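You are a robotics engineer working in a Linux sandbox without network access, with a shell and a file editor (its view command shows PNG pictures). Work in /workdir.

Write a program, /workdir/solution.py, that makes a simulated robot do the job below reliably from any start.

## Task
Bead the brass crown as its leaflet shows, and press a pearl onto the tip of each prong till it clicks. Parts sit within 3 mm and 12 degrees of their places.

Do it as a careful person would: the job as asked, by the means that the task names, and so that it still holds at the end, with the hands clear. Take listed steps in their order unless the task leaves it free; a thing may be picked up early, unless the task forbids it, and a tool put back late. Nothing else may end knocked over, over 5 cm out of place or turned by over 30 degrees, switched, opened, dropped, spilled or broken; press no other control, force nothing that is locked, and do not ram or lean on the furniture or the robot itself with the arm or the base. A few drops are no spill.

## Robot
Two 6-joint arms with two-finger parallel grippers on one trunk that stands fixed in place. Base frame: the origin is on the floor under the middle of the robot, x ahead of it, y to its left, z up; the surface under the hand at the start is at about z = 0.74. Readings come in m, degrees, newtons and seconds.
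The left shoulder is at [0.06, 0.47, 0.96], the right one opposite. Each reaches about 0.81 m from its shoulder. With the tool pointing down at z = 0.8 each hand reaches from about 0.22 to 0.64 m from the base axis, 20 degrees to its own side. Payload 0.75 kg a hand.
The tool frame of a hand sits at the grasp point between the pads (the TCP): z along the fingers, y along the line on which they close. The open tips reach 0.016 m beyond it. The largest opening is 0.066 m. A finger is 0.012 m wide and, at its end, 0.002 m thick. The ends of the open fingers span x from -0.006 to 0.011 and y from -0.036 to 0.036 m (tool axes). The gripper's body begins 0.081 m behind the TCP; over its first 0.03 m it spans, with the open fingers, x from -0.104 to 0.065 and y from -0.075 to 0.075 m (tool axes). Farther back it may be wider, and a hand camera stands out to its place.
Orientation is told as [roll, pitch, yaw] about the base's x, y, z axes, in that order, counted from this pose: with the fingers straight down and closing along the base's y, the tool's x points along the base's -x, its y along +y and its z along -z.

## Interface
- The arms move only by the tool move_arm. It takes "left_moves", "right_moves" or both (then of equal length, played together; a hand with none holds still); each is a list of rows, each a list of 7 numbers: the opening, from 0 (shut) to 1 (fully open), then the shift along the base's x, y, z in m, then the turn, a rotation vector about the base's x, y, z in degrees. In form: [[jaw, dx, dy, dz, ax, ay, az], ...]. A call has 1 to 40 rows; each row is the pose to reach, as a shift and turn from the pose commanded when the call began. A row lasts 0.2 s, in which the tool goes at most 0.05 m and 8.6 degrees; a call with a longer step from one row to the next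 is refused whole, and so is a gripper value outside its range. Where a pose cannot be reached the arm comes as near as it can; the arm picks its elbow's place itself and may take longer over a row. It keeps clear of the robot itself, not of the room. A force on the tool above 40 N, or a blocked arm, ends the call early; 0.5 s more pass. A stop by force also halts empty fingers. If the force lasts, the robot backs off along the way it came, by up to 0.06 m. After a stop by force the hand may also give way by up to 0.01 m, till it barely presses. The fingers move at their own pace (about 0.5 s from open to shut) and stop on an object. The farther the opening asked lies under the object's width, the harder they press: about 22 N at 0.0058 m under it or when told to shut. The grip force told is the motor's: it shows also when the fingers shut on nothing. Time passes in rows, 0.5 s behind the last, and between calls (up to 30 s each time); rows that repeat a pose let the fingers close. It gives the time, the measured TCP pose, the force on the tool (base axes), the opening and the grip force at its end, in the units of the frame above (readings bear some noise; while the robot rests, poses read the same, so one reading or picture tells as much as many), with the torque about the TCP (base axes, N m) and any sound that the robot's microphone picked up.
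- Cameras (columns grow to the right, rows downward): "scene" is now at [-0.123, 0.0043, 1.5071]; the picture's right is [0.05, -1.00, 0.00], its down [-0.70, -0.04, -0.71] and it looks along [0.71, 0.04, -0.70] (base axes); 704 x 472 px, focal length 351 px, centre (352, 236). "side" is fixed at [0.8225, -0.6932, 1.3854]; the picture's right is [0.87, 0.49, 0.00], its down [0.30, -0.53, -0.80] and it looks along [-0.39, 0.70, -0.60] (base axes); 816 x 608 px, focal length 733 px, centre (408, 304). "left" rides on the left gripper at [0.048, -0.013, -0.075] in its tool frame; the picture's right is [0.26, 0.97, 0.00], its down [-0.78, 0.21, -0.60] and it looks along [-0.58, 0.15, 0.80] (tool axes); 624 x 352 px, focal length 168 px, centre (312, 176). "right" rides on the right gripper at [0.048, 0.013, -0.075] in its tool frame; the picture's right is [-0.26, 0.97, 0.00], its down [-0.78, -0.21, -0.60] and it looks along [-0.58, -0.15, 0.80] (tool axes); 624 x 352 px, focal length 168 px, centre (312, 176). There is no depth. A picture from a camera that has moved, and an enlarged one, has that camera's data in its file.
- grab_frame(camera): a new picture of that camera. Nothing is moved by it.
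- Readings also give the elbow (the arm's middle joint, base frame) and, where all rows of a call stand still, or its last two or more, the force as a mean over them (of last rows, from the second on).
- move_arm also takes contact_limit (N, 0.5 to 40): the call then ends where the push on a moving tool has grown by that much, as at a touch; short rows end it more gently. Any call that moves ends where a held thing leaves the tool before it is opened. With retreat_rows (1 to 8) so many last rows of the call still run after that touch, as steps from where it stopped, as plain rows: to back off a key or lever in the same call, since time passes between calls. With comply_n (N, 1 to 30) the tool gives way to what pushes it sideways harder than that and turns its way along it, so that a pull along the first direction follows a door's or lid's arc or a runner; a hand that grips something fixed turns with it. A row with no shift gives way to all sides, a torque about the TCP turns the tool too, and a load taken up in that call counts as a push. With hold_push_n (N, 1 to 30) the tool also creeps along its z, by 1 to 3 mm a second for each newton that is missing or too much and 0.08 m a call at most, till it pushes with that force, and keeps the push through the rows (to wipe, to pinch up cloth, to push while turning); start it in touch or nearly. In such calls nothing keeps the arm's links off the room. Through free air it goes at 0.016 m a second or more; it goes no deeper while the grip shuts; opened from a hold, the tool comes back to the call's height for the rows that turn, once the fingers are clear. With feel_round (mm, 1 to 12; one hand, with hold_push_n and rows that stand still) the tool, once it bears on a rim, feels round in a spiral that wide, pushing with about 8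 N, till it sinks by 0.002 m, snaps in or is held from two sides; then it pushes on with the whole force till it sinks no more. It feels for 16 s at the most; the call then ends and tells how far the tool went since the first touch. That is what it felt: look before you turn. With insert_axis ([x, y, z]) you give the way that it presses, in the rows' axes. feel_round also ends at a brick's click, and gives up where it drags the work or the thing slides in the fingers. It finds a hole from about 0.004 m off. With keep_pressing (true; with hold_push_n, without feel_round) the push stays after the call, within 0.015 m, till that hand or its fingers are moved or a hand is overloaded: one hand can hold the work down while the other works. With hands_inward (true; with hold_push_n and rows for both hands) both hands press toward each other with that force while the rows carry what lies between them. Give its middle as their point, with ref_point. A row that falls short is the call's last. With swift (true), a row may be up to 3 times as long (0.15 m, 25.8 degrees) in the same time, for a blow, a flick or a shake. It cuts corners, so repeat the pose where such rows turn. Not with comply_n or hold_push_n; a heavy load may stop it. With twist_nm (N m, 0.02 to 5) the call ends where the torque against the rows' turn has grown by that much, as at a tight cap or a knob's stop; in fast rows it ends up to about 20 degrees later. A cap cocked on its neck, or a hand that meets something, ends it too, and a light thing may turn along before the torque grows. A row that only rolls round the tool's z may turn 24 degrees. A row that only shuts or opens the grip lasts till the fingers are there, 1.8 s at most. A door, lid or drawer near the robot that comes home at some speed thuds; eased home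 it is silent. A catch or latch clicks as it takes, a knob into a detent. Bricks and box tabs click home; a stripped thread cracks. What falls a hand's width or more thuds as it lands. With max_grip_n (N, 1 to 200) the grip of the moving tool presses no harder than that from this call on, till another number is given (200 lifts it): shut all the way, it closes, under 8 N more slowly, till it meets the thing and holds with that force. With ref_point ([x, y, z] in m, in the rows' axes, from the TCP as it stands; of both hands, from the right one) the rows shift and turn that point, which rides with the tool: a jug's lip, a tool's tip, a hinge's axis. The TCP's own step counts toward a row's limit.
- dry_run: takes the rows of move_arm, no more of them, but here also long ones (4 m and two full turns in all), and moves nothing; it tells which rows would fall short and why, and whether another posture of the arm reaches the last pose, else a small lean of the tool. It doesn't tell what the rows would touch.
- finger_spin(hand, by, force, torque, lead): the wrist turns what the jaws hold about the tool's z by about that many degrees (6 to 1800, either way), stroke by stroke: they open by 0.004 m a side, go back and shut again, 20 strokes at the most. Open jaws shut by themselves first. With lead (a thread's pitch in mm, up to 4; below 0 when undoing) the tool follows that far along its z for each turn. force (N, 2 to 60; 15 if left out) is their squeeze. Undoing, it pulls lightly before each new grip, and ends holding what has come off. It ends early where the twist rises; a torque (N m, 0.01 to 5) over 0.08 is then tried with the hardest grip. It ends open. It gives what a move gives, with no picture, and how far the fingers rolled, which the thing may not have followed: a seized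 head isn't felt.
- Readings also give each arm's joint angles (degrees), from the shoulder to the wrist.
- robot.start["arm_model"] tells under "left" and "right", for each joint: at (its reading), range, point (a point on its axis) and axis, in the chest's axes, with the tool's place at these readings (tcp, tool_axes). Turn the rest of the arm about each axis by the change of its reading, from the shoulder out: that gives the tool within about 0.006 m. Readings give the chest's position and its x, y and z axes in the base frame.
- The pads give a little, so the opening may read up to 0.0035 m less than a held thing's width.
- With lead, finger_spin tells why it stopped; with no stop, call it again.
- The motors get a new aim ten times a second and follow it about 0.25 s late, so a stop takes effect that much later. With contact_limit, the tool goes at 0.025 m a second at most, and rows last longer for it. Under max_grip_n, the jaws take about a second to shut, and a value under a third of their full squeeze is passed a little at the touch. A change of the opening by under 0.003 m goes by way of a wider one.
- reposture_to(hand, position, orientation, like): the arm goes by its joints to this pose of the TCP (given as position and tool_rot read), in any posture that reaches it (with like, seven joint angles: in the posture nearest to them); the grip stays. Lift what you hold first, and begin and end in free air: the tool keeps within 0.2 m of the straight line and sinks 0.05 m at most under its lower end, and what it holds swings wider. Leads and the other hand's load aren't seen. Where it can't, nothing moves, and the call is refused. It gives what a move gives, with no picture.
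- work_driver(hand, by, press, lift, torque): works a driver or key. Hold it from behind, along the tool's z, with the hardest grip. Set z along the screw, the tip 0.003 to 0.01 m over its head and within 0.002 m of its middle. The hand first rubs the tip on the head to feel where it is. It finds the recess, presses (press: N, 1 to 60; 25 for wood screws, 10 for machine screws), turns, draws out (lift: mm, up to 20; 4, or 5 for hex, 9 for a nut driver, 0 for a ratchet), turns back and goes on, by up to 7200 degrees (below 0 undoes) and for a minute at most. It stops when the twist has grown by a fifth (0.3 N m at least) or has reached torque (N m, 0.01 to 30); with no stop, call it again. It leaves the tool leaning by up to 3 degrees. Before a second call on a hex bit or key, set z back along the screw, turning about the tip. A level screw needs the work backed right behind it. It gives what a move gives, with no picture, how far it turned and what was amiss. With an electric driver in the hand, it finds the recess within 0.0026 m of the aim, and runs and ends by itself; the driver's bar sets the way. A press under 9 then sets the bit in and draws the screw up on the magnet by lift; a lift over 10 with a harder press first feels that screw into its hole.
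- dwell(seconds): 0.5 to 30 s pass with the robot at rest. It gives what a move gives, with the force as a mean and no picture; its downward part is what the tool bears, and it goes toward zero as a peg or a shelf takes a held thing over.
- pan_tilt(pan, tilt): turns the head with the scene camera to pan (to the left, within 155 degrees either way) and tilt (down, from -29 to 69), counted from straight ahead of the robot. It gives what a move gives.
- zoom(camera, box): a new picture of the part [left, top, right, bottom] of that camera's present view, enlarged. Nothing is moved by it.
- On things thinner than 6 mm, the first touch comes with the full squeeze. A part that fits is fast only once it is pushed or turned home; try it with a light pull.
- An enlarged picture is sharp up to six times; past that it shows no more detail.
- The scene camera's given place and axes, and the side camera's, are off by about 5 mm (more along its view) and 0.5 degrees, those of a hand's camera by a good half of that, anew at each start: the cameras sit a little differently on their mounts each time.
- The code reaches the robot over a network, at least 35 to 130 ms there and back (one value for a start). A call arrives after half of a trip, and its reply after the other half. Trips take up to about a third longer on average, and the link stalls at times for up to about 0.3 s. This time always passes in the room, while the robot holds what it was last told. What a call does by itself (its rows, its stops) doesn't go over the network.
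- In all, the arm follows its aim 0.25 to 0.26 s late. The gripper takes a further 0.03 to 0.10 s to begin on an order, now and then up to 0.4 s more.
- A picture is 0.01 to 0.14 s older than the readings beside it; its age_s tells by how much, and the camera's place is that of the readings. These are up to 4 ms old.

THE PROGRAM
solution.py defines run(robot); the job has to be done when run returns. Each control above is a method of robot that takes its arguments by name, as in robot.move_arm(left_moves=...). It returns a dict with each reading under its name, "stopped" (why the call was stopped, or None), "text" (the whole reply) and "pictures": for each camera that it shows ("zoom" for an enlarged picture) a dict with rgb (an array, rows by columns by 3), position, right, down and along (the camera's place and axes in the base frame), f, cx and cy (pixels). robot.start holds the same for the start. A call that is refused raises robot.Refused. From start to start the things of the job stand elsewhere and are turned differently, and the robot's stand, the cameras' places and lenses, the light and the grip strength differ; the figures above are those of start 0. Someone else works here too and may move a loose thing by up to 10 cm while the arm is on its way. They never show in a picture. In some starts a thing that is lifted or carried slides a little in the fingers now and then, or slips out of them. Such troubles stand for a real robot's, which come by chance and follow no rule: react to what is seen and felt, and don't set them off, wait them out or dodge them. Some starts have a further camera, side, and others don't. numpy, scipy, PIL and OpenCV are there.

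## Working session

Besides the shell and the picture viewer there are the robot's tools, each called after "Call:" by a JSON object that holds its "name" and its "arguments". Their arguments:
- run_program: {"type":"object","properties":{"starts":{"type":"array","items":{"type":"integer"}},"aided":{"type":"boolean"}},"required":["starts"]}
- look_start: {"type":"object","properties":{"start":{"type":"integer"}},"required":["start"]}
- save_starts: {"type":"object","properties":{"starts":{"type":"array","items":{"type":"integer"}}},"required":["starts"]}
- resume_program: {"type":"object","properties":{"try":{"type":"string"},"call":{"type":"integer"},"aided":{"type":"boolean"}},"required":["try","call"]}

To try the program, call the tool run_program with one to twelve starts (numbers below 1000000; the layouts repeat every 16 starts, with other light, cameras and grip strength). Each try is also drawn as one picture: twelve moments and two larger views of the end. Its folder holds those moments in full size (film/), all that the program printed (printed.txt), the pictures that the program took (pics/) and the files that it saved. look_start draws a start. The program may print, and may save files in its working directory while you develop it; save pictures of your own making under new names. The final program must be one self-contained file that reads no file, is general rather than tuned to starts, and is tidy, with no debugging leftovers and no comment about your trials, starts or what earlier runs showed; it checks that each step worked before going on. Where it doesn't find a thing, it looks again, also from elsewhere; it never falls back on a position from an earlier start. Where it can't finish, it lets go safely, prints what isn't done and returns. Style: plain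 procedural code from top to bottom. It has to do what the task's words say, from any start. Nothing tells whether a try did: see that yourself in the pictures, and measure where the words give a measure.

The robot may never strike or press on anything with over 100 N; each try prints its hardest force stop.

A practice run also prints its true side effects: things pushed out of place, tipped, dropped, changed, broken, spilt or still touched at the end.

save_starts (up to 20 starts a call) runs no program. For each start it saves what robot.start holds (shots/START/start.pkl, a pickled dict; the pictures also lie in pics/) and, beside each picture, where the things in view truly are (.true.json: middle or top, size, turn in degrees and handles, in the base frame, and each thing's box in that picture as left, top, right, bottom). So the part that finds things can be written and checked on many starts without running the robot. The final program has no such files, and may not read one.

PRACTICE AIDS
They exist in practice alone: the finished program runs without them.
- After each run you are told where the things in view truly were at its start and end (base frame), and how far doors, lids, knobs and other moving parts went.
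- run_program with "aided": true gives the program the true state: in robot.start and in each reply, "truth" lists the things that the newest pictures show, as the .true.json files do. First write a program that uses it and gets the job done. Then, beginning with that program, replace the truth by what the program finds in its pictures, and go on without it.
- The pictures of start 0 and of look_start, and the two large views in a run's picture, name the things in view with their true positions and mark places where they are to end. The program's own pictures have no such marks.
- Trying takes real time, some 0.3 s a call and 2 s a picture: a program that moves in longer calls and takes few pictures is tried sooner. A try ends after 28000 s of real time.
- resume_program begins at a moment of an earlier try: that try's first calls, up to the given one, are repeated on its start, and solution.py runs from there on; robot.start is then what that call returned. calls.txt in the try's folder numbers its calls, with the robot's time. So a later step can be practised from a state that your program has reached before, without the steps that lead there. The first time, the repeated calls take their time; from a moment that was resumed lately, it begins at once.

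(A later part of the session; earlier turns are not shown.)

```bash
cd /workdir && ls && wc -l src/*.py && cat src/p0_head.py
```

```text
a.txt
an1.py
an10.py
an11.py
an12.py
an13.py
an14.py
an2.py
an3.py
an4.py
an5.py
an6.py
an7.py
an8.py
an9.py
b.txt
ba2.pkl
band.pkl
body.py
build.py
cells0.pkl
cells1.pkl
close.pkl
ed.py
exp.py
expA.py
expB.py
expC.py
expD.py
expE.py
expF.py
expG.py
expH.py
expI.py
expJ.py
expK.py
expL.py
expM.py
expN.py
expO.py
expP.py
expQ.py
expR.py
expcommon.py
kin.py
lib.py
mont.py
pics
plot.py
pnp.pkl
runs
shots
show.sh
slides.pkl
sol_safe.py
solution.py
src
src_v1
src_v2
src_v3
st.py
start0
sv.pkl
t1.py
t10.py
t11.py
t12.py
t13.py
t14.py
t14a.txt
t14b.txt
t15.py
t16.py
t17.py
t18.py
t19.py
t2.py
t20.py
t21.py
t22.py
t23.py
t24.py
t25.py
t26.py
t27.py
t28.py
t29.py
t3.py
t30.py
t31.py
t32.py
t33.py
t34.py
t35.py
t36.py
t37.py
t38.py
t39.py
t4.py
t5.py
t6.py
t7.py
t8.py
t9.py
tiles.pkl
tiles2.pkl
tools.py
vis0.py
   31 src/dev.py
   81 src/p0_head.py
  275 src/p1_arm.py
  336 src/p2_vision.py
   81 src/p3_setup.py
  180 src/p4_survey.py
  231 src/p5_plan.py
  370 src/p6_job.py
 1585 total
"""Thread the crown's beads onto its prongs and press a pearl onto each tip.

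Lengths are in metres and joint angles in degrees. A hand's "toe" is the point midway between
the lowest corners of its two fingertips.
"""
import itertools

import cv2
import numpy as np
from scipy.spatial.transform import Rotation

UP = np.array([0.0, 0.0, 1.0])
TABLE = 0.74
NO_WAY = {"cost": np.inf}

# The leaflet's steps: what goes onto which prong, counted from the robot's left
STEPS = (
    dict(enumerate(("blue", "green", "red", "green", "red", "green", "blue"))),
    {3: "red"},
    {3: "yellow"},
    dict.fromkeys(range(7), "pearl"),
)

# The arms and grippers
SIDES = {"left": 1, "right": -1}
TOOL_DOWN = np.diag([-1.0, 1.0, -1.0])
WRIST_TO_TOOL = np.array([[0.0, 0.0, 1.0], [0.0, 1.0, 0.0], [-1.0, 0.0, 0.0]])
JOINT_AXES = (2, 1, 1, 0, 1, 0)
LINKS = np.array([[0, 0, 0], [0.05955, 0, 0.3], [0.3, 0, 0], [0, 0, 0], [0, 0, 0], [0.19974, 0, 0]])
JOINT_LOW = np.array([-170, -100, 6, -170, -100, -170])
JOINT_HIGH = np.array([170, 67, 174, 170, 120, 170])
STIFFNESS = np.array([43, 265, 227, 10.4, 37, 10.4])
STOP_SCATTER = np.array([0.08, 0.08, 0.15, 0.2, 0.13])
LEAST_STEP = np.array([0.2, 0.2, 0.4, 0.25, 0.15])
FULL_GAP = 0.066
TOE = np.array([0.0071, 0.0, 0.0159])
FINGER = np.array([[-0.2, 1.5, 0.4], [0, 0, 0], [-9.8, 0, 0], [8.2, 18.4, -39.6], [-28.5, 5.3, -40],
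                   [12, 5.3, -40]]) / 1000
FINGER_EDGES = (((0, 0.012, 0.014), (0, 0.0053, 0.008)), ((0, 0.0082, 0.01), (0.0016, 0.0184, 0.028)),
                ((-0.0098, -0.0285, -0.035), (0.0015, 0.0065, 0.01)))
BODY_EDGES = ((0.02, 0.075, -0.091), (0.02, 0.075, -0.12), (-0.04, 0.075, -0.091), (0.04, 0.03, -0.087),
              (0.058, 0.03, -0.087), (0.058, 0.03, -0.115), (-0.111, 0.03, -0.09))
CROWN_TILTS = (34, 38, 42, 46)
TABLE_TILTS = (4, 10, 16, 22, 28, 34, 40, 46)
ROCKING = 19

# The crown, in its own axes: x away from the tall prong, z up from the tops of the cups
CUP_HEIGHT = 0.042
RING = 0.076
PRONG_ANGLES = np.radians(180 + 27 * np.arange(-3, 4))
CUPS = RING * np.c_[np.cos(PRONG_ANGLES), np.sin(PRONG_ANGLES), np.zeros(7)]
PRONG_LENGTHS = np.array([23, 23, 27, 53, 27, 23, 23]) / 1000
LAST_SLIDE = 0.005
STAND_RADIUS, STAND_HEIGHT = 0.097, 0.024

# The trays, in their own axes, and the millimetre grid on which the table is mapped
TRAY_HALF = np.array([0.08, 0.1, 0])
TRAY_FLOOR, TRAY_RIM = 0.006, 0.012
TRAY_PINS = {
    "left": [(x, y, 0) for x in (-0.045, 0, 0.045) for y in (-0.0675, -0.0225, 0.0225, 0.0675)],
    "right": [(0.025 if k % 2 == 0 else -0.025, 0.0225 * k, 0) for k in range(-3, 4)],
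}
GRID_X, GRID_Y = np.arange(0.4, 0.8, 0.001), np.arange(-0.6, 0.6, 0.001)

# The parts: their radius at heights above their underside, in millimetres
ROUND_BEAD = ([0, 0.3, 0.9, 1.85, 3.1, 4.6, 6.15, 7.7, 9.25, 10.8, 12.3, 13.55, 14.5, 15.1, 15.4],
              [2.8, 4.06, 5.56, 6.57, 7.19, 7.61, 7.83, 7.88, 7.83, 7.61, 7.19, 6.57, 5.56, 4.06, 2.8])
BIG_BEAD = ([0, 0.39, 1.17, 2.33, 3.9, 5.88, 7.8, 9.73, 11.66, 13.58, 15.56, 17.13, 18.29, 19.07, 19.46],
            [3.79, 5.04, 6.59, 7.77, 8.57, 9.09, 9.33, 9.38, 9.33, 9.09, 8.57, 7.77, 6.59, 5.04, 3.79])
PROFILES = {
    "blue": ROUND_BEAD,
    "green": ROUND_BEAD,
    "purple": ROUND_BEAD,
    "red": BIG_BEAD,
    "orange": BIG_BEAD,
    "yellow": ([0, 0.22, 0.67, 1.35, 2.25, 3.37, 4.5, 5.6, 6.7, 7.83, 8.95, 9.85, 10.53, 10.98, 11.2],
               [4.3, 5.1, 6.12, 7.0, 7.68, 8.16, 8.38, 8.42, 8.38, 8.16, 7.68, 7.0, 6.12, 5.1, 4.3]),
    "pearl": ([0, 0.92, 2.05, 3.35, 4.78, 6.27, 7.76, 9.2, 10.55, 11.72, 12.68, 13.39, 13.83, 13.98],
              [3.98, 5.14, 6.12, 6.86, 7.31, 7.49, 7.37, 6.96, 6.29, 5.34, 4.21, 2.9, 1.48, 0]),
}
```

```bash
cd /workdir && cat src/p6_job.py
```

```text
# ---------------------------------------------------------------- picking up and setting down

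def locate(view, kind, foot, reach):
    """The foot of an upright part near this place in a hand's picture, or None."""
    pose, _ = slide(view, part_outline, kind, (np.eye(3), foot), reach)
    pose, share = fit_part(view, kind, pose)
    inner = project(view, pose[1] + 0.6 * part_body(kind) + 0.2 * part_height(kind) * UP)
    likeness = sample(view["maps"]["white" if kind == "pearl" else kind], inner[None]).mean()
    note("locate", kind=kind, guess=foot, foot=pose[1], share=share, likeness=likeness)  #dbg
    return pose[1] if share > 0.25 and likeness > 0.4 else None


def expected_error(cell, arm, place):
    """How far from the head's map this hand will find a place, going by the places it has seen."""
    places, errors = np.array([(cell["stand"], np.zeros(3))] + arm["errors"]).transpose(1, 0, 2)
    weights = 1 / (np.sum((places - place)**2, axis=1) + 0.05**2)**2
    return weights @ errors / weights.sum()


def holding(arm, kind):
    return arm["jaw"] == 0 and abs(arm["gap"] - 2 * part_radius(kind) + 0.001) < 0.004


def reach_for(cell, part, grip):
    """Lead the open fingers around a part by sight. Gives its foot as the hand sees it, or None."""
    arm, kind = grip["arm"], part["kind"]
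    foot = part["foot"] + expected_error(cell, arm, part["foot"])
    travel(cell, arm, shifted(arm, grip["joints"], foot - part["foot"] + 0.033 * UP), grip["jaw"])
    for reach in (0.022, 0.008, 0.008, 0.008, 0.008, 0.008):
        view = snap(cell, arm["name"], foot + UP * part_height(kind) / 2, reach + part_radius(kind) + 0.004)
        hide_hand(view, arm)
        foot = locate(view, kind, foot, reach)
        if foot is None:
            cell["empty"].append(part["foot"])
            return None
        goal, directions = foot + grip["offset"], hand_directions(arm)
        error = goal - toe_of(arm)
        say("see", kind, directions @ error)  #dbg
        if error[2] > -0.008:
            settle(cell, arm, goal, directions, (0.001, 0.0005, 0.0009), tries=4)
            say("before grip", directions @ (goal - toe_of(arm)))  #dbg
            if np.all(np.abs(directions @ (goal - toe_of(arm))) < (0.0022, 0.0012, 0.0022)):
                return foot
        elif np.linalg.norm(error[:2]) > 0.003:
            move(cell, arm, [shifted(arm, arm["now"], error + 0.024 * UP)], pace=0.012)
        else:
            glide(cell, arm, error + 0.002 * UP, 0.005)
    return None


def take_hold(cell, part, grip):
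    """Shut the fingers on a part. Gives where its foot lies from the toe, in the hand's axes, or None."""
    arm = grip["arm"]
    foot = reach_for(cell, part, grip)
    if foot is not None:
        arm["errors"].append((part["foot"], foot - part["foot"]))
        set_jaw(cell, arm, 0, rows=4)
        say("gap", arm["gap"])  #dbg
        if holding(arm, part["kind"]):
            toe, axes = hand_pose(arm, arm["now"])
            cell["parts"] = [other for other in cell["parts"] if other is not part]
            return axes.T @ (foot - toe) * [1, 0, 1]
        set_jaw(cell, arm, grip["jaw"])
    cell["failed"].append((part["foot"], arm["name"], grip["heading"]))
    return None


def held_middle(arm, kind, held):
    toe, axes = hand_pose(arm, arm["now"])
    return toe + axes @ held + UP * part_height(kind) / 2


def let_go(cell, arm, jaw):
    """Open the fingers a little and draw them back the way they point."""
    set_jaw(cell, arm, jaw, rows=4)
    move(cell, arm, [shifted(arm, arm["now"], 0.01 * UP - 0.02 * hand_pose(arm, arm["now"])[1][:, 2])], pace=0.008)


def lower_to_rest(cell, arm, kind):
    """Lower the held part till the ground stops it, and ease off. Tells whether it is still held."""
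    for _ in range(8):
        height = toe_of(arm)[2]
        if not holding(arm, kind):
            return False
        glide(cell, arm, -0.006 * UP, 0.002)
        say("lowered", toe_of(arm)[2] - height)  #dbg
        if height - toe_of(arm)[2] < 0.002:
            break
    set_jaw(cell, arm, 0, rows=2)
    return True


def set_down(cell, part, grip):
    """Carry the held part to a place on the table and leave it there."""
    arm = grip["arm"]
    travel(cell, arm, shifted(arm, grip["joints"], expected_error(cell, arm, grip["foot"]) + 0.012 * UP))
    if not lower_to_rest(cell, arm, part["kind"]):
        return False
    let_go(cell, arm, grip["jaw"])
    cell["parts"].insert(0, dict(part, foot=grip["foot"], relayed=part.get("relayed", 0) + 1))
    return True


def put_aside(cell, plan):
    """Set the held part down on a free spot that the hand reaches at its tilt, or where it came from."""
    walls, part, take = obstacles(cell), plan["part"], plan["take"]
    grips = [best_grip(take["arm"], part["kind"], spot, take["tilt"], walls, (0.005,))
             for spot in free_spots(walls, plan["leave"]["foot"])[:20]]
    set_down(cell, part, cheapest(grips + [dearer(take, 100)]))


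def loosen(cell, plan, held):
    """Lift the held part off a pin and put it beside it. Rocking works one free that is caught."""
    arm, kind = plan["take"]["arm"], plan["part"]["kind"]
    cell["loosened"].append((kind, plan["take"]["foot"]))
    for _ in range(5 * plan["rock"]):
        if holding(arm, kind):
            sway(cell, arm, held_middle(arm, kind, held), hand_directions(arm)[0], ROCKING, 10)
            snap(cell, arm["name"], toe_of(arm) + 0.006 * UP, 0.03); say("rocked", arm["gap"], toe_of(arm))  #dbg
    if holding(arm, kind):
        glide(cell, arm, 0.012 * UP, 0.003)
        snap(cell, arm["name"], toe_of(arm) + 0.006 * UP, 0.05); say("lifted", arm["gap"], toe_of(arm))  #dbg
        glide(cell, arm, plan["leave"]["foot"] - plan["take"]["foot"], 0.004)
        lower_to_rest(cell, arm, kind)
    let_go(cell, arm, plan["leave"]["jaw"])


# ---------------------------------------------------------------- threading

def hide_threaded(cell, view, crown):
    for kind, foot in threaded(cell, crown):
        hide(view, 1.1 * part_body(kind) + foot)


def sight_prong(cell, arm, load):
    """From one picture, update where the part lies in the hand and where the crown stands."""
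    if not holding(arm, load["kind"]):
        return False
    kind, crown = load["kind"], load["crown"]
    toe, axes = hand_pose(arm, arm["now"])
    cups = crown[1] + CUPS[np.abs(np.arange(7) - np.clip(load["prong"], 2, 4)) <= 2] @ crown[0].T
    lens = camera(cell, arm["name"])
    cups = cups[(cups - lens["eye"]) @ lens["axes"][:, 2] > 0.06]
    view = snap(cell, arm["name"], np.vstack([cups - 0.01 * UP, toe]), 0.018)
    (_, foot), share = fit_part(view, kind, (np.eye(3), toe + axes @ load["held"]), (3, 1, 0.3), sizes=(0,))
    note("track", foot=foot, share=share, shift=axes.T @ (foot - toe) - load["held"])  #dbg
    hide_hand(view, arm)
    hide(view, part_body(kind) + foot)
    hide_threaded(cell, view, crown)
    crown = find_crown(view, crown, 0.012)
    if share < 0.28 or crown is None:
        say("NO SIGHT", share, crown is None)  #dbg
        return False
    load.update(held=axes.T @ (foot - toe), crown=crown)
    return True


def from_tip(arm, load):
    """How far the held part's foot is ahead of its prong's tip, beside it and above it."""
    toe, axes = hand_pose(arm, arm["now"])
    return hand_directions(arm) @ (toe + axes @ load["held"] - prong_tip(load["crown"], load["prong"]))


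def line_up(cell, arm, load, ahead):
    """Bring the held part over its prong's tip by sight, so far ahead of it."""
    for _ in range(6):
        if not sight_prong(cell, arm, load):
            return False
        say("over", from_tip(arm, load), "held", load["held"])  #dbg
        error, directions = np.array([ahead, 0, 0.003]) - from_tip(arm, load), hand_directions(arm)
        settled = settle(cell, arm, toe_of(arm) + error @ directions, directions, (0.0005, 0.0005, 0.0012))
        if settled and np.linalg.norm(error) < 0.0025:
            say("aligned", from_tip(arm, load))  #dbg
            return True
    return False


def clicked(cell):
    return "snap" in cell["heard"] or "click" in cell["heard"]


def lower_onto_tip(cell, arm, load):
    """Lower the held part gently. Tells whether the prong's tip is then inside it."""
    for depth in (0.004 if load["kind"] == "pearl" else 0.005, 0.006):
        glide(cell, arm, -UP * (from_tip(arm, load)[2] + depth), 0.002)
        if clicked(cell):
            say("clicked on the way")  #dbg
            return True
        if not sight_prong(cell, arm, load):
            return False
        offset = from_tip(arm, load)
        say("lowered", offset, "held", load["held"])  #dbg
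        if offset[2] > -0.0018 or np.linalg.norm(offset[:2]) > 0.003:
            return False
        if offset[2] < -0.0034:
            return True
    return False


def start_on_prong(cell, arm, load):
    """Get the prong's tip into the held part. After a miss, aim a little nearer or farther."""
    for ahead in (0, -0.001, 0.001, -0.002, 0.002):
        if not line_up(cell, arm, load, ahead):
            break
        if lower_onto_tip(cell, arm, load):
            return True
        glide(cell, arm, UP * (0.006 - from_tip(arm, load)[2]), 0.003)
    glide(cell, arm, 0.012 * UP, 0.003)
    return False


def press_home(cell, arm, load):
    """Lean on the held pearl till it clicks. Swaying the hand straightens one that sits askew."""
    step = np.array([0, 0.2, 0, 0, 0, 0])
    for direction, angle in ((None, 0), (None, 0), (1, 8), (0, 6), (1, 14)):
        if clicked(cell):
            break
        if direction is None:
            play(cell, arm, [arm["aim"] + step * k for k in (1, 2, 2)])
        else:
            sway(cell, arm, held_middle(arm, "pearl", load["held"]), hand_directions(arm)[direction], angle, 5)
        say("pressed", direction, angle, cell["heard"].strip(), cell["reply"][arm["name"] + "_force"])  #dbg
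    set_jaw(cell, arm, 0, rows=2)
    return clicked(cell)


def comes_off(cell, arm, load):
    """Pull lightly at a pearl that gave no click. One that holds to its prong is lowered again."""
    glide(cell, arm, 0.007 * UP, 0.002)
    loose = sight_prong(cell, arm, load) and from_tip(arm, load)[2] > -0.0055
    say("NO CLICK", loose, from_tip(arm, load), load["held"])  #dbg
    glide(cell, arm, (0.014 if loose else -0.005) * UP, 0.002)
    return loose


def thread(cell, kind, grip, held, prong):
    """Put the held part onto a prong: a bead down to its seat, a pearl till it clicks."""
    arm, tip = grip["arm"], prong_tip(cell["crown"], prong)
    load = dict(kind=kind, held=held, prong=prong, crown=cell["crown"])
    travel(cell, arm, shifted(arm, grip["joints"], tip + 0.012 * UP - grip["foot"]))
    cell["heard"] = ""
    if not start_on_prong(cell, arm, load):
        return False
    if kind != "pearl":
        glide(cell, arm, UP * min(grip["foot"][2] - tip[2] - from_tip(arm, load)[2], -0.003), 0.003)
    elif not press_home(cell, arm, load):
        if comes_off(cell, arm, load):
            return False
        cell["unclicked"].append(prong)
    let_go(cell, arm, grip["jaw"])
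    cell["stacks"][prong].append(kind)
    return True


# ---------------------------------------------------------------- the job

def get_ready(cell):
    """Calibrate the cameras and the hands against the crown. Each gets several views to do it from."""
    for arm in cell["arms"].values():
        found = any(calibrate_fingers(cell, arm, tilt) for tilt in (15, 25, 5, 35))
        move(cell, arm, [rest_posture(arm)])
        if not found:
            return False
    if not any(calibrate_head(cell, tilt) for tilt in (48, 42, 54)):
        return False
    survey(cell)
    return all(any(calibrate_hand(cell, cell["arms"][name], tilt) for tilt in (38, 46, 32))
               for name in ("right", "left"))


def inspect_crown(cell):
    """Find the crown anew from the head. Gives the prongs whose top part isn't seen on them."""
    for arm in cell["arms"].values():
        rest(cell, arm)
    for reach in (0.012, 0.12):
        view = snap(cell, "scene", cell["crown"][1], 0.08 + reach)
        hide_threaded(cell, view, cell["crown"])
        seen = find_crown(view, cell["crown"], reach)
        if seen is not None:
            break
    else:
        return [prong for prong, stack in enumerate(cell["stacks"]) if stack]
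    cell["crown"] = turn(2, yaw_of(seen[0])), onto_level(view, project(view, seen[1]), TABLE + CUP_HEIGHT)
    bare = []
    for prong, stack in enumerate(cell["stacks"]):
        for kind in stack[-1:]:
            spots = seat(seen, prong, stack[:-1]) + 0.4 * part_body(kind) + 0.3 * part_height(kind) * UP
            likeness = sample(view["maps"]["white" if kind == "pearl" else kind], project(view, spots)[None]).mean()
            note("inspect", prong=prong, kind=kind, likeness=likeness)  #dbg
            if likeness < 0.3:
                say("NOT SEEN", prong, kind, likeness)  #dbg
                bare.append(prong)
    return bare


def take_stock(cell):
    """Look over the crown and the table. A part that lies about instead of on its prong is wanted again."""
    bare = inspect_crown(cell)
    survey(cell)
    cell["unseen"] = []
    for prong in bare:
        if surplus(cell, cell["parts"], cell["stacks"][prong][-1]) > 0:
            cell["stacks"][prong].pop()
        else:
            cell["unseen"].append(prong)


def carry_out(cell, plan):
    """Make one planned move. Tells whether the part is surely where it was to go."""
    part, arm = plan["part"], plan["take"]["arm"]
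    say("PLAN", arm["name"], part["kind"], part["foot"], plan.get("prong", plan["leave"]["foot"]), "tilt", plan["take"]["tilt"], "room", plan["take"]["room"], plan["leave"]["room"], "rock %s %.0f" % (plan["rock"], plan["take"]["heading"]) if "rock" in plan else "")  #dbg
    note("plan", plan={k: ({a: b for a, b in v.items() if a != "arm"} if isinstance(v, dict) else v) for k, v in plan.items()}, hand=arm["name"])  #dbg
    held = take_hold(cell, part, plan["take"])
    if held is None:
        return False
    if "rock" in plan:
        loosen(cell, plan, held)
        return False
    if not glide(cell, arm, 0.016 * UP, 0.005):
        lower_to_rest(cell, arm, part["kind"])
        let_go(cell, arm, plan["take"]["jaw"])
        return False
    if "prong" not in plan:
        return set_down(cell, part, plan["leave"])
    if thread(cell, part["kind"], plan["leave"], held, plan["prong"]):
        return True
    if holding(arm, part["kind"]):
        put_aside(cell, plan)
    return False


def open_places(cell, number):
    """What the leaflet's step with this number still wants, by prong."""
    return {prong: kind for prong, kind in STEPS[number].items()
            if len(cell["stacks"][prong]) < sum(prong in step for step in STEPS[:number + 1])}


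def follow_leaflet(cell):
    """Work through the steps in their order, taking stock after each step and after each doubtful move."""
    doubts = idle = 0
    while doubts <= 16 and idle <= 2:
        number = next((number for number in range(len(STEPS)) if open_places(cell, number)), None)
        if number is None:
            return
        plan = plan_next(cell, open_places(cell, number))
        idle = idle + 1 if plan["cost"] == np.inf else 0
        sure = not idle and carry_out(cell, plan)
        if not sure: say("SETBACK", doubts + 1, plan["cost"], "loosening" * ("rock" in plan))  #dbg
        if not sure or not open_places(cell, number):
            take_stock(cell)
        if not sure:
            doubts += 1
            search_by_hand(cell)


def run(robot):
    cell = dict(robot=robot, arms={name: new_arm(robot.start, name) for name in SIDES},
                stacks=[[] for _ in CUPS], busy=None, heard="", trays={}, homes={},
                failed=[], empty=[], loosened=[], unseen=[], unclicked=[])
    take_readings(cell, robot.start)
    if get_ready(cell):
        follow_leaflet(cell)
    for arm in cell["arms"].values():
        rest(cell, arm)
    undone = [f"no {kind} on prong {prong + 1}" for number in range(len(STEPS))
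              for prong, kind in open_places(cell, number).items()]
    undone += [f"the top part isn't seen on prong {prong + 1}" for prong in cell["unseen"]]
    undone += [f"the pearl on prong {prong + 1} hasn't clicked" for prong in cell["unclicked"]]
    print("Not done: " + "; ".join(undone) if undone else "The crown is beaded and every pearl is pressed home.")
```

```bash
cd /workdir && cat src/p5_plan.py
```

```text
# ---------------------------------------------------------------- choosing grips and paths

def obstacles(cell, but_part=None, but_prong=None):
    """All that a hand must keep clear of, without the part or the prong that it works on."""
    crown = cell["crown"]
    angles = np.radians(np.arange(0, 360, 3))
    band = crown[1] + RING * np.c_[np.cos(angles), np.sin(angles), 0 * angles]
    pieces = [cell["furniture"], posts(band, 0.002, crown[1][2] - 0.003)]
    things = [(part["kind"], part["foot"]) for part in cell["parts"] if part is not but_part]
    for prong, stack in enumerate(cell["stacks"]):
        if prong != but_prong:
            tip = prong_tip(crown, prong)
            pieces += [posts(tip, 0.0012, tip[2]), posts(tip, 0.006, crown[1][2])]
            things += [(kind, seat(crown, prong, stack[:k])) for k, kind in enumerate(stack)]
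    for kind, foot in things:
        for width, height in ((1, 0.75), (0.75, 1)):
            pieces.append(posts(foot, width * part_radius(kind), foot[2] + height * part_height(kind)))
    return np.vstack(pieces)


def hand_points(gaps):
    """Points on the edges of a hand, from its toe and in its axes, with the fingers at these gaps."""
    depths = np.array([0, 2, 4, 7, 10, 14, 19, 25, 32, 40, 52, 66, 80]) / 1000
    edges = [np.c_[np.interp(depths, (0, 0.04, 0.08), xs), np.interp(depths, (0, 0.04, 0.08), ys), -depths]
             for xs, ys in FINGER_EDGES]
    finger = np.vstack(edges + [[[-0.003, 0.0015, 0], [-0.0065, 0.0015, 0]]])
    fingers = [(finger + [0, gap / 2, 0]) * [1, side, 1] for gap in gaps for side in (1, -1)]
    body = [(x, y, z) for x, half, z in BODY_EDGES for y in np.linspace(-half, half, int(half / 0.006) + 1)]
    return np.vstack(fingers + [body])


def clearance(toe, axes, points, walls):
    """The least room that a hand has; its far parts need more, as their place is less sure."""
    placed = toe + points @ axes.T
    doubt = 0.06 * np.linalg.norm(points, axis=1)
    room = np.min((placed[:, 2] - TABLE - doubt)[doubt > 0.004])
    low = placed[:, 2] - doubt < walls[:, 3].max(initial=0) + 0.02
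    near = np.all((walls[:, :2] + walls[:, 2:3] + 0.02 > placed[:, :2].min(0))
                  & (walls[:, :2] - walls[:, 2:3] - 0.02 < placed[:, :2].max(0)), axis=1)
    placed, doubt, walls = placed[low], doubt[low], walls[near]
    aside = np.hypot(placed[:, :1] - walls[:, 0], placed[:, 1:2] - walls[:, 1]) - walls[:, 2]
    above = placed[:, 2:] - walls[:, 3]
    gaps = np.hypot(aside.clip(0), above.clip(0)) + np.maximum(aside, above).clip(max=0)
    return min(room, np.min(gaps - doubt[:, None], initial=1))


def make_grip(arm, kind, foot, heading, tilt, spare, walls, rocking=0):
    """A grip with a part's waist well within the fingertips. It costs more the less room the hand has."""
    ahead, axes = turn(2, np.radians(heading))[:, 0], leaning(heading, tilt)
    half, width = UP * part_height(kind) / 2, 2 * part_radius(kind)
    height = 0.0033 if rocking else 0.0007
    offset = height * UP - (half[2] - height) * np.tan(np.radians(45 - tilt)) * ahead
    rolls = [spin(np.radians(angle) * ahead) for angle in (-rocking, rocking) if rocking]
    rocked = [(foot + half + roll @ (offset - half), roll @ axes) for roll in rolls]
    beyond = 0.012 * unit((foot - shoulder(arm)) * [1, 1, 0])
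    if any(posture(arm, toe + beyond, turned) is None
           for toe, turned in [(foot + offset, axes), (foot + offset + 0.05 * UP, axes)] + rocked):
        return NO_WAY
    sight = np.linspace(axes.T @ (0.005 * UP - offset), arm["eye"] - arm["toe"], 20)[2:10]
    points, walls = np.vstack([hand_points((width, width + spare, width + 2 * spare)), sight]), above_floor(walls, foot)
    room = min([clearance(foot + offset, axes, points, walls)]
               + [clearance(toe, turned, hand_points([width]), walls) for toe, turned in rocked])
    return dict(cost=0.5 * max(0, 4.5 - 1000 * room)**2, arm=arm, heading=heading, tilt=tilt, foot=foot, offset=offset,
                room=room,  #dbg
                joints=posture(arm, foot + offset, axes), jaw=(width + 2 * spare) / FULL_GAP)


def above_floor(walls, foot):
    """For a part on the table, a tray or the stand, only what rises above that is in the way."""
    return walls[walls[:, 3] > foot[2] + 0.002] if foot[2] < TABLE + CUP_HEIGHT - 0.01 else walls


def dearer(option, extra):
    return dict(option, cost=option["cost"] + extra)


def cheapest(options):
    return min(options, key=lambda option: option["cost"], default=NO_WAY)


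def best_grip(arm, kind, foot, tilt, walls, spares, failed=(), square=None):
    """The heading and the opening at which a leaning hand has the most room around a part.

    A hand that is to rock the part keeps near the heading given as square.
    """
    best = NO_WAY
    for offset, spare in itertools.product(sorted(range(-80, 81, 8), key=abs), spares):
        heading = (bearing(arm, foot) if square is None else square) + offset
        cost = (offset / (28 if square is None else 12))**2 + 350 * (spares[0] - spare)
        cost += sum(12 * np.exp(-((heading - other) / 15)**2) for other in failed)
        if cost < best["cost"]:
            grip = make_grip(arm, kind, foot, heading, tilt, spare, walls, 0 if square is None else ROCKING)
            best = cheapest([best, dearer(grip, cost)])
    return best


def pick_grips(cell, arm, part, tilts, square=None):
    """A part's best grip at each tilt, away from the headings that have failed on it."""
    walls = obstacles(cell, but_part=part)
    failed = [heading for place, name, heading in cell["failed"]
              if name == arm["name"] and np.linalg.norm(place - part["foot"]) < 0.008]
    return [best_grip(arm, part["kind"], part["foot"], tilt, walls, (0.008, 0.005, 0.003), failed, square)
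            for tilt in tilts]


def room_at(walls, spot):
    return np.min(np.linalg.norm(walls[:, :2] - spot[:2], axis=1) - walls[:, 2])


def free_spots(walls, near):
    """Places on the bare table in front of the crown, the nearest first."""
    spots = [np.array([x, y, TABLE]) for x in np.arange(0.31, 0.46, 0.035) for y in np.arange(-0.35, 0.36, 0.035)]
    return sorted((spot for spot in spots if room_at(walls, spot) > 0.035), key=lambda spot: np.linalg.norm(spot - near))


def plan_relay(cell, part, taker):
    """How to move a part to a free spot from which an arm can take it to the crown."""
    kind, walls, options = part["kind"], obstacles(cell, but_part=part), []
    for giver in cell["arms"].values():
        take = cheapest(dearer(grip, ((tilt - 30) / 12)**2)
                        for grip, tilt in zip(pick_grips(cell, giver, part, TABLE_TILTS), TABLE_TILTS))
        for spot in free_spots(walls, part["foot"]):
            cost = take["cost"] + 6 * np.linalg.norm(spot - part["foot"])
            if cost < cheapest(options)["cost"]:
                leave = best_grip(giver, kind, spot, take["tilt"], walls, (0.005,))
                retake = best_grip(taker, kind, spot, CROWN_TILTS[1], walls, (0.008,))
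                options.append(dict(cost=cost + leave["cost"] + retake["cost"], part=part, take=take, leave=leave))
    return cheapest(options)


def pin_under(cell, part):
    """The tray on whose pin a part may be caught and the way to that pin, or None."""
    for name, (axes, middle) in cell["trays"].items():
        for way in (middle + np.array(TRAY_PINS[name]) @ axes.T - part["foot"]) * [1, 1, 0]:
            if np.linalg.norm(way) < part_radius(part["kind"]) + 0.0015:
                return name, way
    return None


def plan_loosening(cell, part):
    """How to move a part off a pin: only a short way, as the tray follows one that is caught."""
    kind, foot, walls = part["kind"], part["foot"], obstacles(cell, but_part=part)
    tray, way = pin_under(cell, part)
    dragged = cell["trays"][tray][1] - cell["homes"][tray][1]
    tries = sum(other == kind and np.linalg.norm(place - foot) < 0.035 for other, place in cell["loosened"])
    if tries >= 5 or np.linalg.norm(dragged) > 0.03:
        return NO_WAY
    rock = tries > 0 or 0.003 < np.linalg.norm(way) < part_radius(kind) - 0.0015
    takes = []
    for arm in cell["arms"].values():
        straight = bearing(arm, foot)
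        square = straight + (np.degrees(np.arctan2(way[1], way[0])) - straight) % 180 - 90
        grips = pick_grips(cell, arm, part, TABLE_TILTS, square if rock else None)
        takes += [dearer(grip, ((tilt - (0 if rock else 30)) / 12)**2) for grip, tilt in zip(grips, TABLE_TILTS)]
    take = cheapest(takes)
    if take["cost"] == np.inf:
        return NO_WAY
    leaves = []
    for length, angle in itertools.product((0.012, 0.016, 0.02), np.radians(np.arange(0, 360, 20))):
        shift = length * turn(2, angle)[:, 0]
        if room_at(above_floor(walls, foot), foot + shift) > part_radius(kind) + 0.004:
            leave = make_grip(take["arm"], kind, foot + shift, take["heading"], take["tilt"], 0.005, walls)
            leaves.append(dearer(leave, 100 * np.linalg.norm(dragged + shift)))
    leave = cheapest(leaves)
    return dict(cost=take["cost"] + leave["cost"], part=part, take=take, leave=leave, rock=rock)


def plan_next(cell, wanted):
    """The easiest next move toward filling these prongs: onto one, to a free spot or off a pin."""
    direct, takers, takes = [], {}, {}
    parts = [part for kind in sorted(set(wanted.values()))
             for part in [part for part in cell["parts"] if part["kind"] == kind][:lacking(cell, kind)]]
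    pinned = [part for part in parts if pin_under(cell, part)]
    parts = [part for part in parts if not pin_under(cell, part)]
    for (prong, kind), arm in itertools.product(wanted.items(), cell["arms"].values()):
        if arm["side"] * (prong - 3) > 0:
            continue
        goal = seat(cell["crown"], prong, cell["stacks"][prong]) + UP * LAST_SLIDE * (kind != "pearl")
        walls = obstacles(cell, but_prong=prong)
        leaves = [best_grip(arm, kind, goal, tilt, walls, (0.004, 0.002)) for tilt in CROWN_TILTS]
        if cheapest(leaves)["cost"] < takers.get(prong, (np.inf,))[0]:
            takers[prong] = cheapest(leaves)["cost"], arm
        for index, part in enumerate(parts):
            if part["kind"] != kind or cheapest(leaves)["cost"] == np.inf:
                continue
            if (index, arm["name"]) not in takes:
                takes[index, arm["name"]] = pick_grips(cell, arm, part, CROWN_TILTS)
            for take, leave, tilt in zip(takes[index, arm["name"]], leaves, CROWN_TILTS):
                cost = take["cost"] + leave["cost"] + ((tilt - 38) / 6)**2
                order = 2 * (arm is not cell["busy"]) - 4 * arm["side"] * part["foot"][1] - 0.5 * (prong == 3)
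                direct.append(dict(cost=cost + order, effort=cost, part=part, take=take, leave=leave, prong=prong))
    easy = cheapest(option for option in direct if option["effort"] < 7)
    if easy["cost"] < np.inf:
        return easy
    options = [dict(option, cost=option["effort"]) for option in direct]
    for part in parts:
        needy = [takers[prong] for prong in takers if wanted[prong] == part["kind"]]
        if needy and part.get("relayed", 0) < 2:
            effort, taker = min(needy, key=lambda need: need[0])
            options.append(dearer(plan_relay(cell, part, taker), effort + 4))
    return cheapest(options + [dearer(plan_loosening(cell, part), 30) for part in pinned])


def clear_path(cell, arm, goal, jaw):
    """Postures that lead to a goal over a path that is no higher than it needs to be."""
    ends = arm["now"], goal
    heights = [hand_pose(arm, end)[0][2] for end in ends]
    points, walls = hand_points((arm["gap"], FULL_GAP * (jaw or 0))), obstacles(cell)
    for height in np.arange(TABLE + 0.04, TABLE + 0.15, 0.01):
        start, end = (shifted(arm, joints, UP * max(0, height - z)) for joints, z in zip(ends, heights))
        if all(clearance(*hand_pose(arm, joints), points, walls) > 0.014 for joints in stretch(arm, start, end, 0.012)):
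            break
    note("travel", height=height)  #dbg
    return [start] * int(height > heights[0]) + [end] + [goal] * int(height > heights[1])


def travel(cell, arm, goal, jaw=None):
    """Go to a posture with the other arm out of the way. A move that ends early is taken up once more."""
    for other in cell["arms"].values():
        if other is not arm and other is cell["busy"]:
            rest(cell, other)
    cell["busy"] = arm
    return any(move(cell, arm, clear_path(cell, arm, goal, jaw), jaw) for _ in range(2))


def rest(cell, arm):
    if arm is cell["busy"]:
        travel(cell, arm, rest_posture(arm))
        cell["busy"] = None
```

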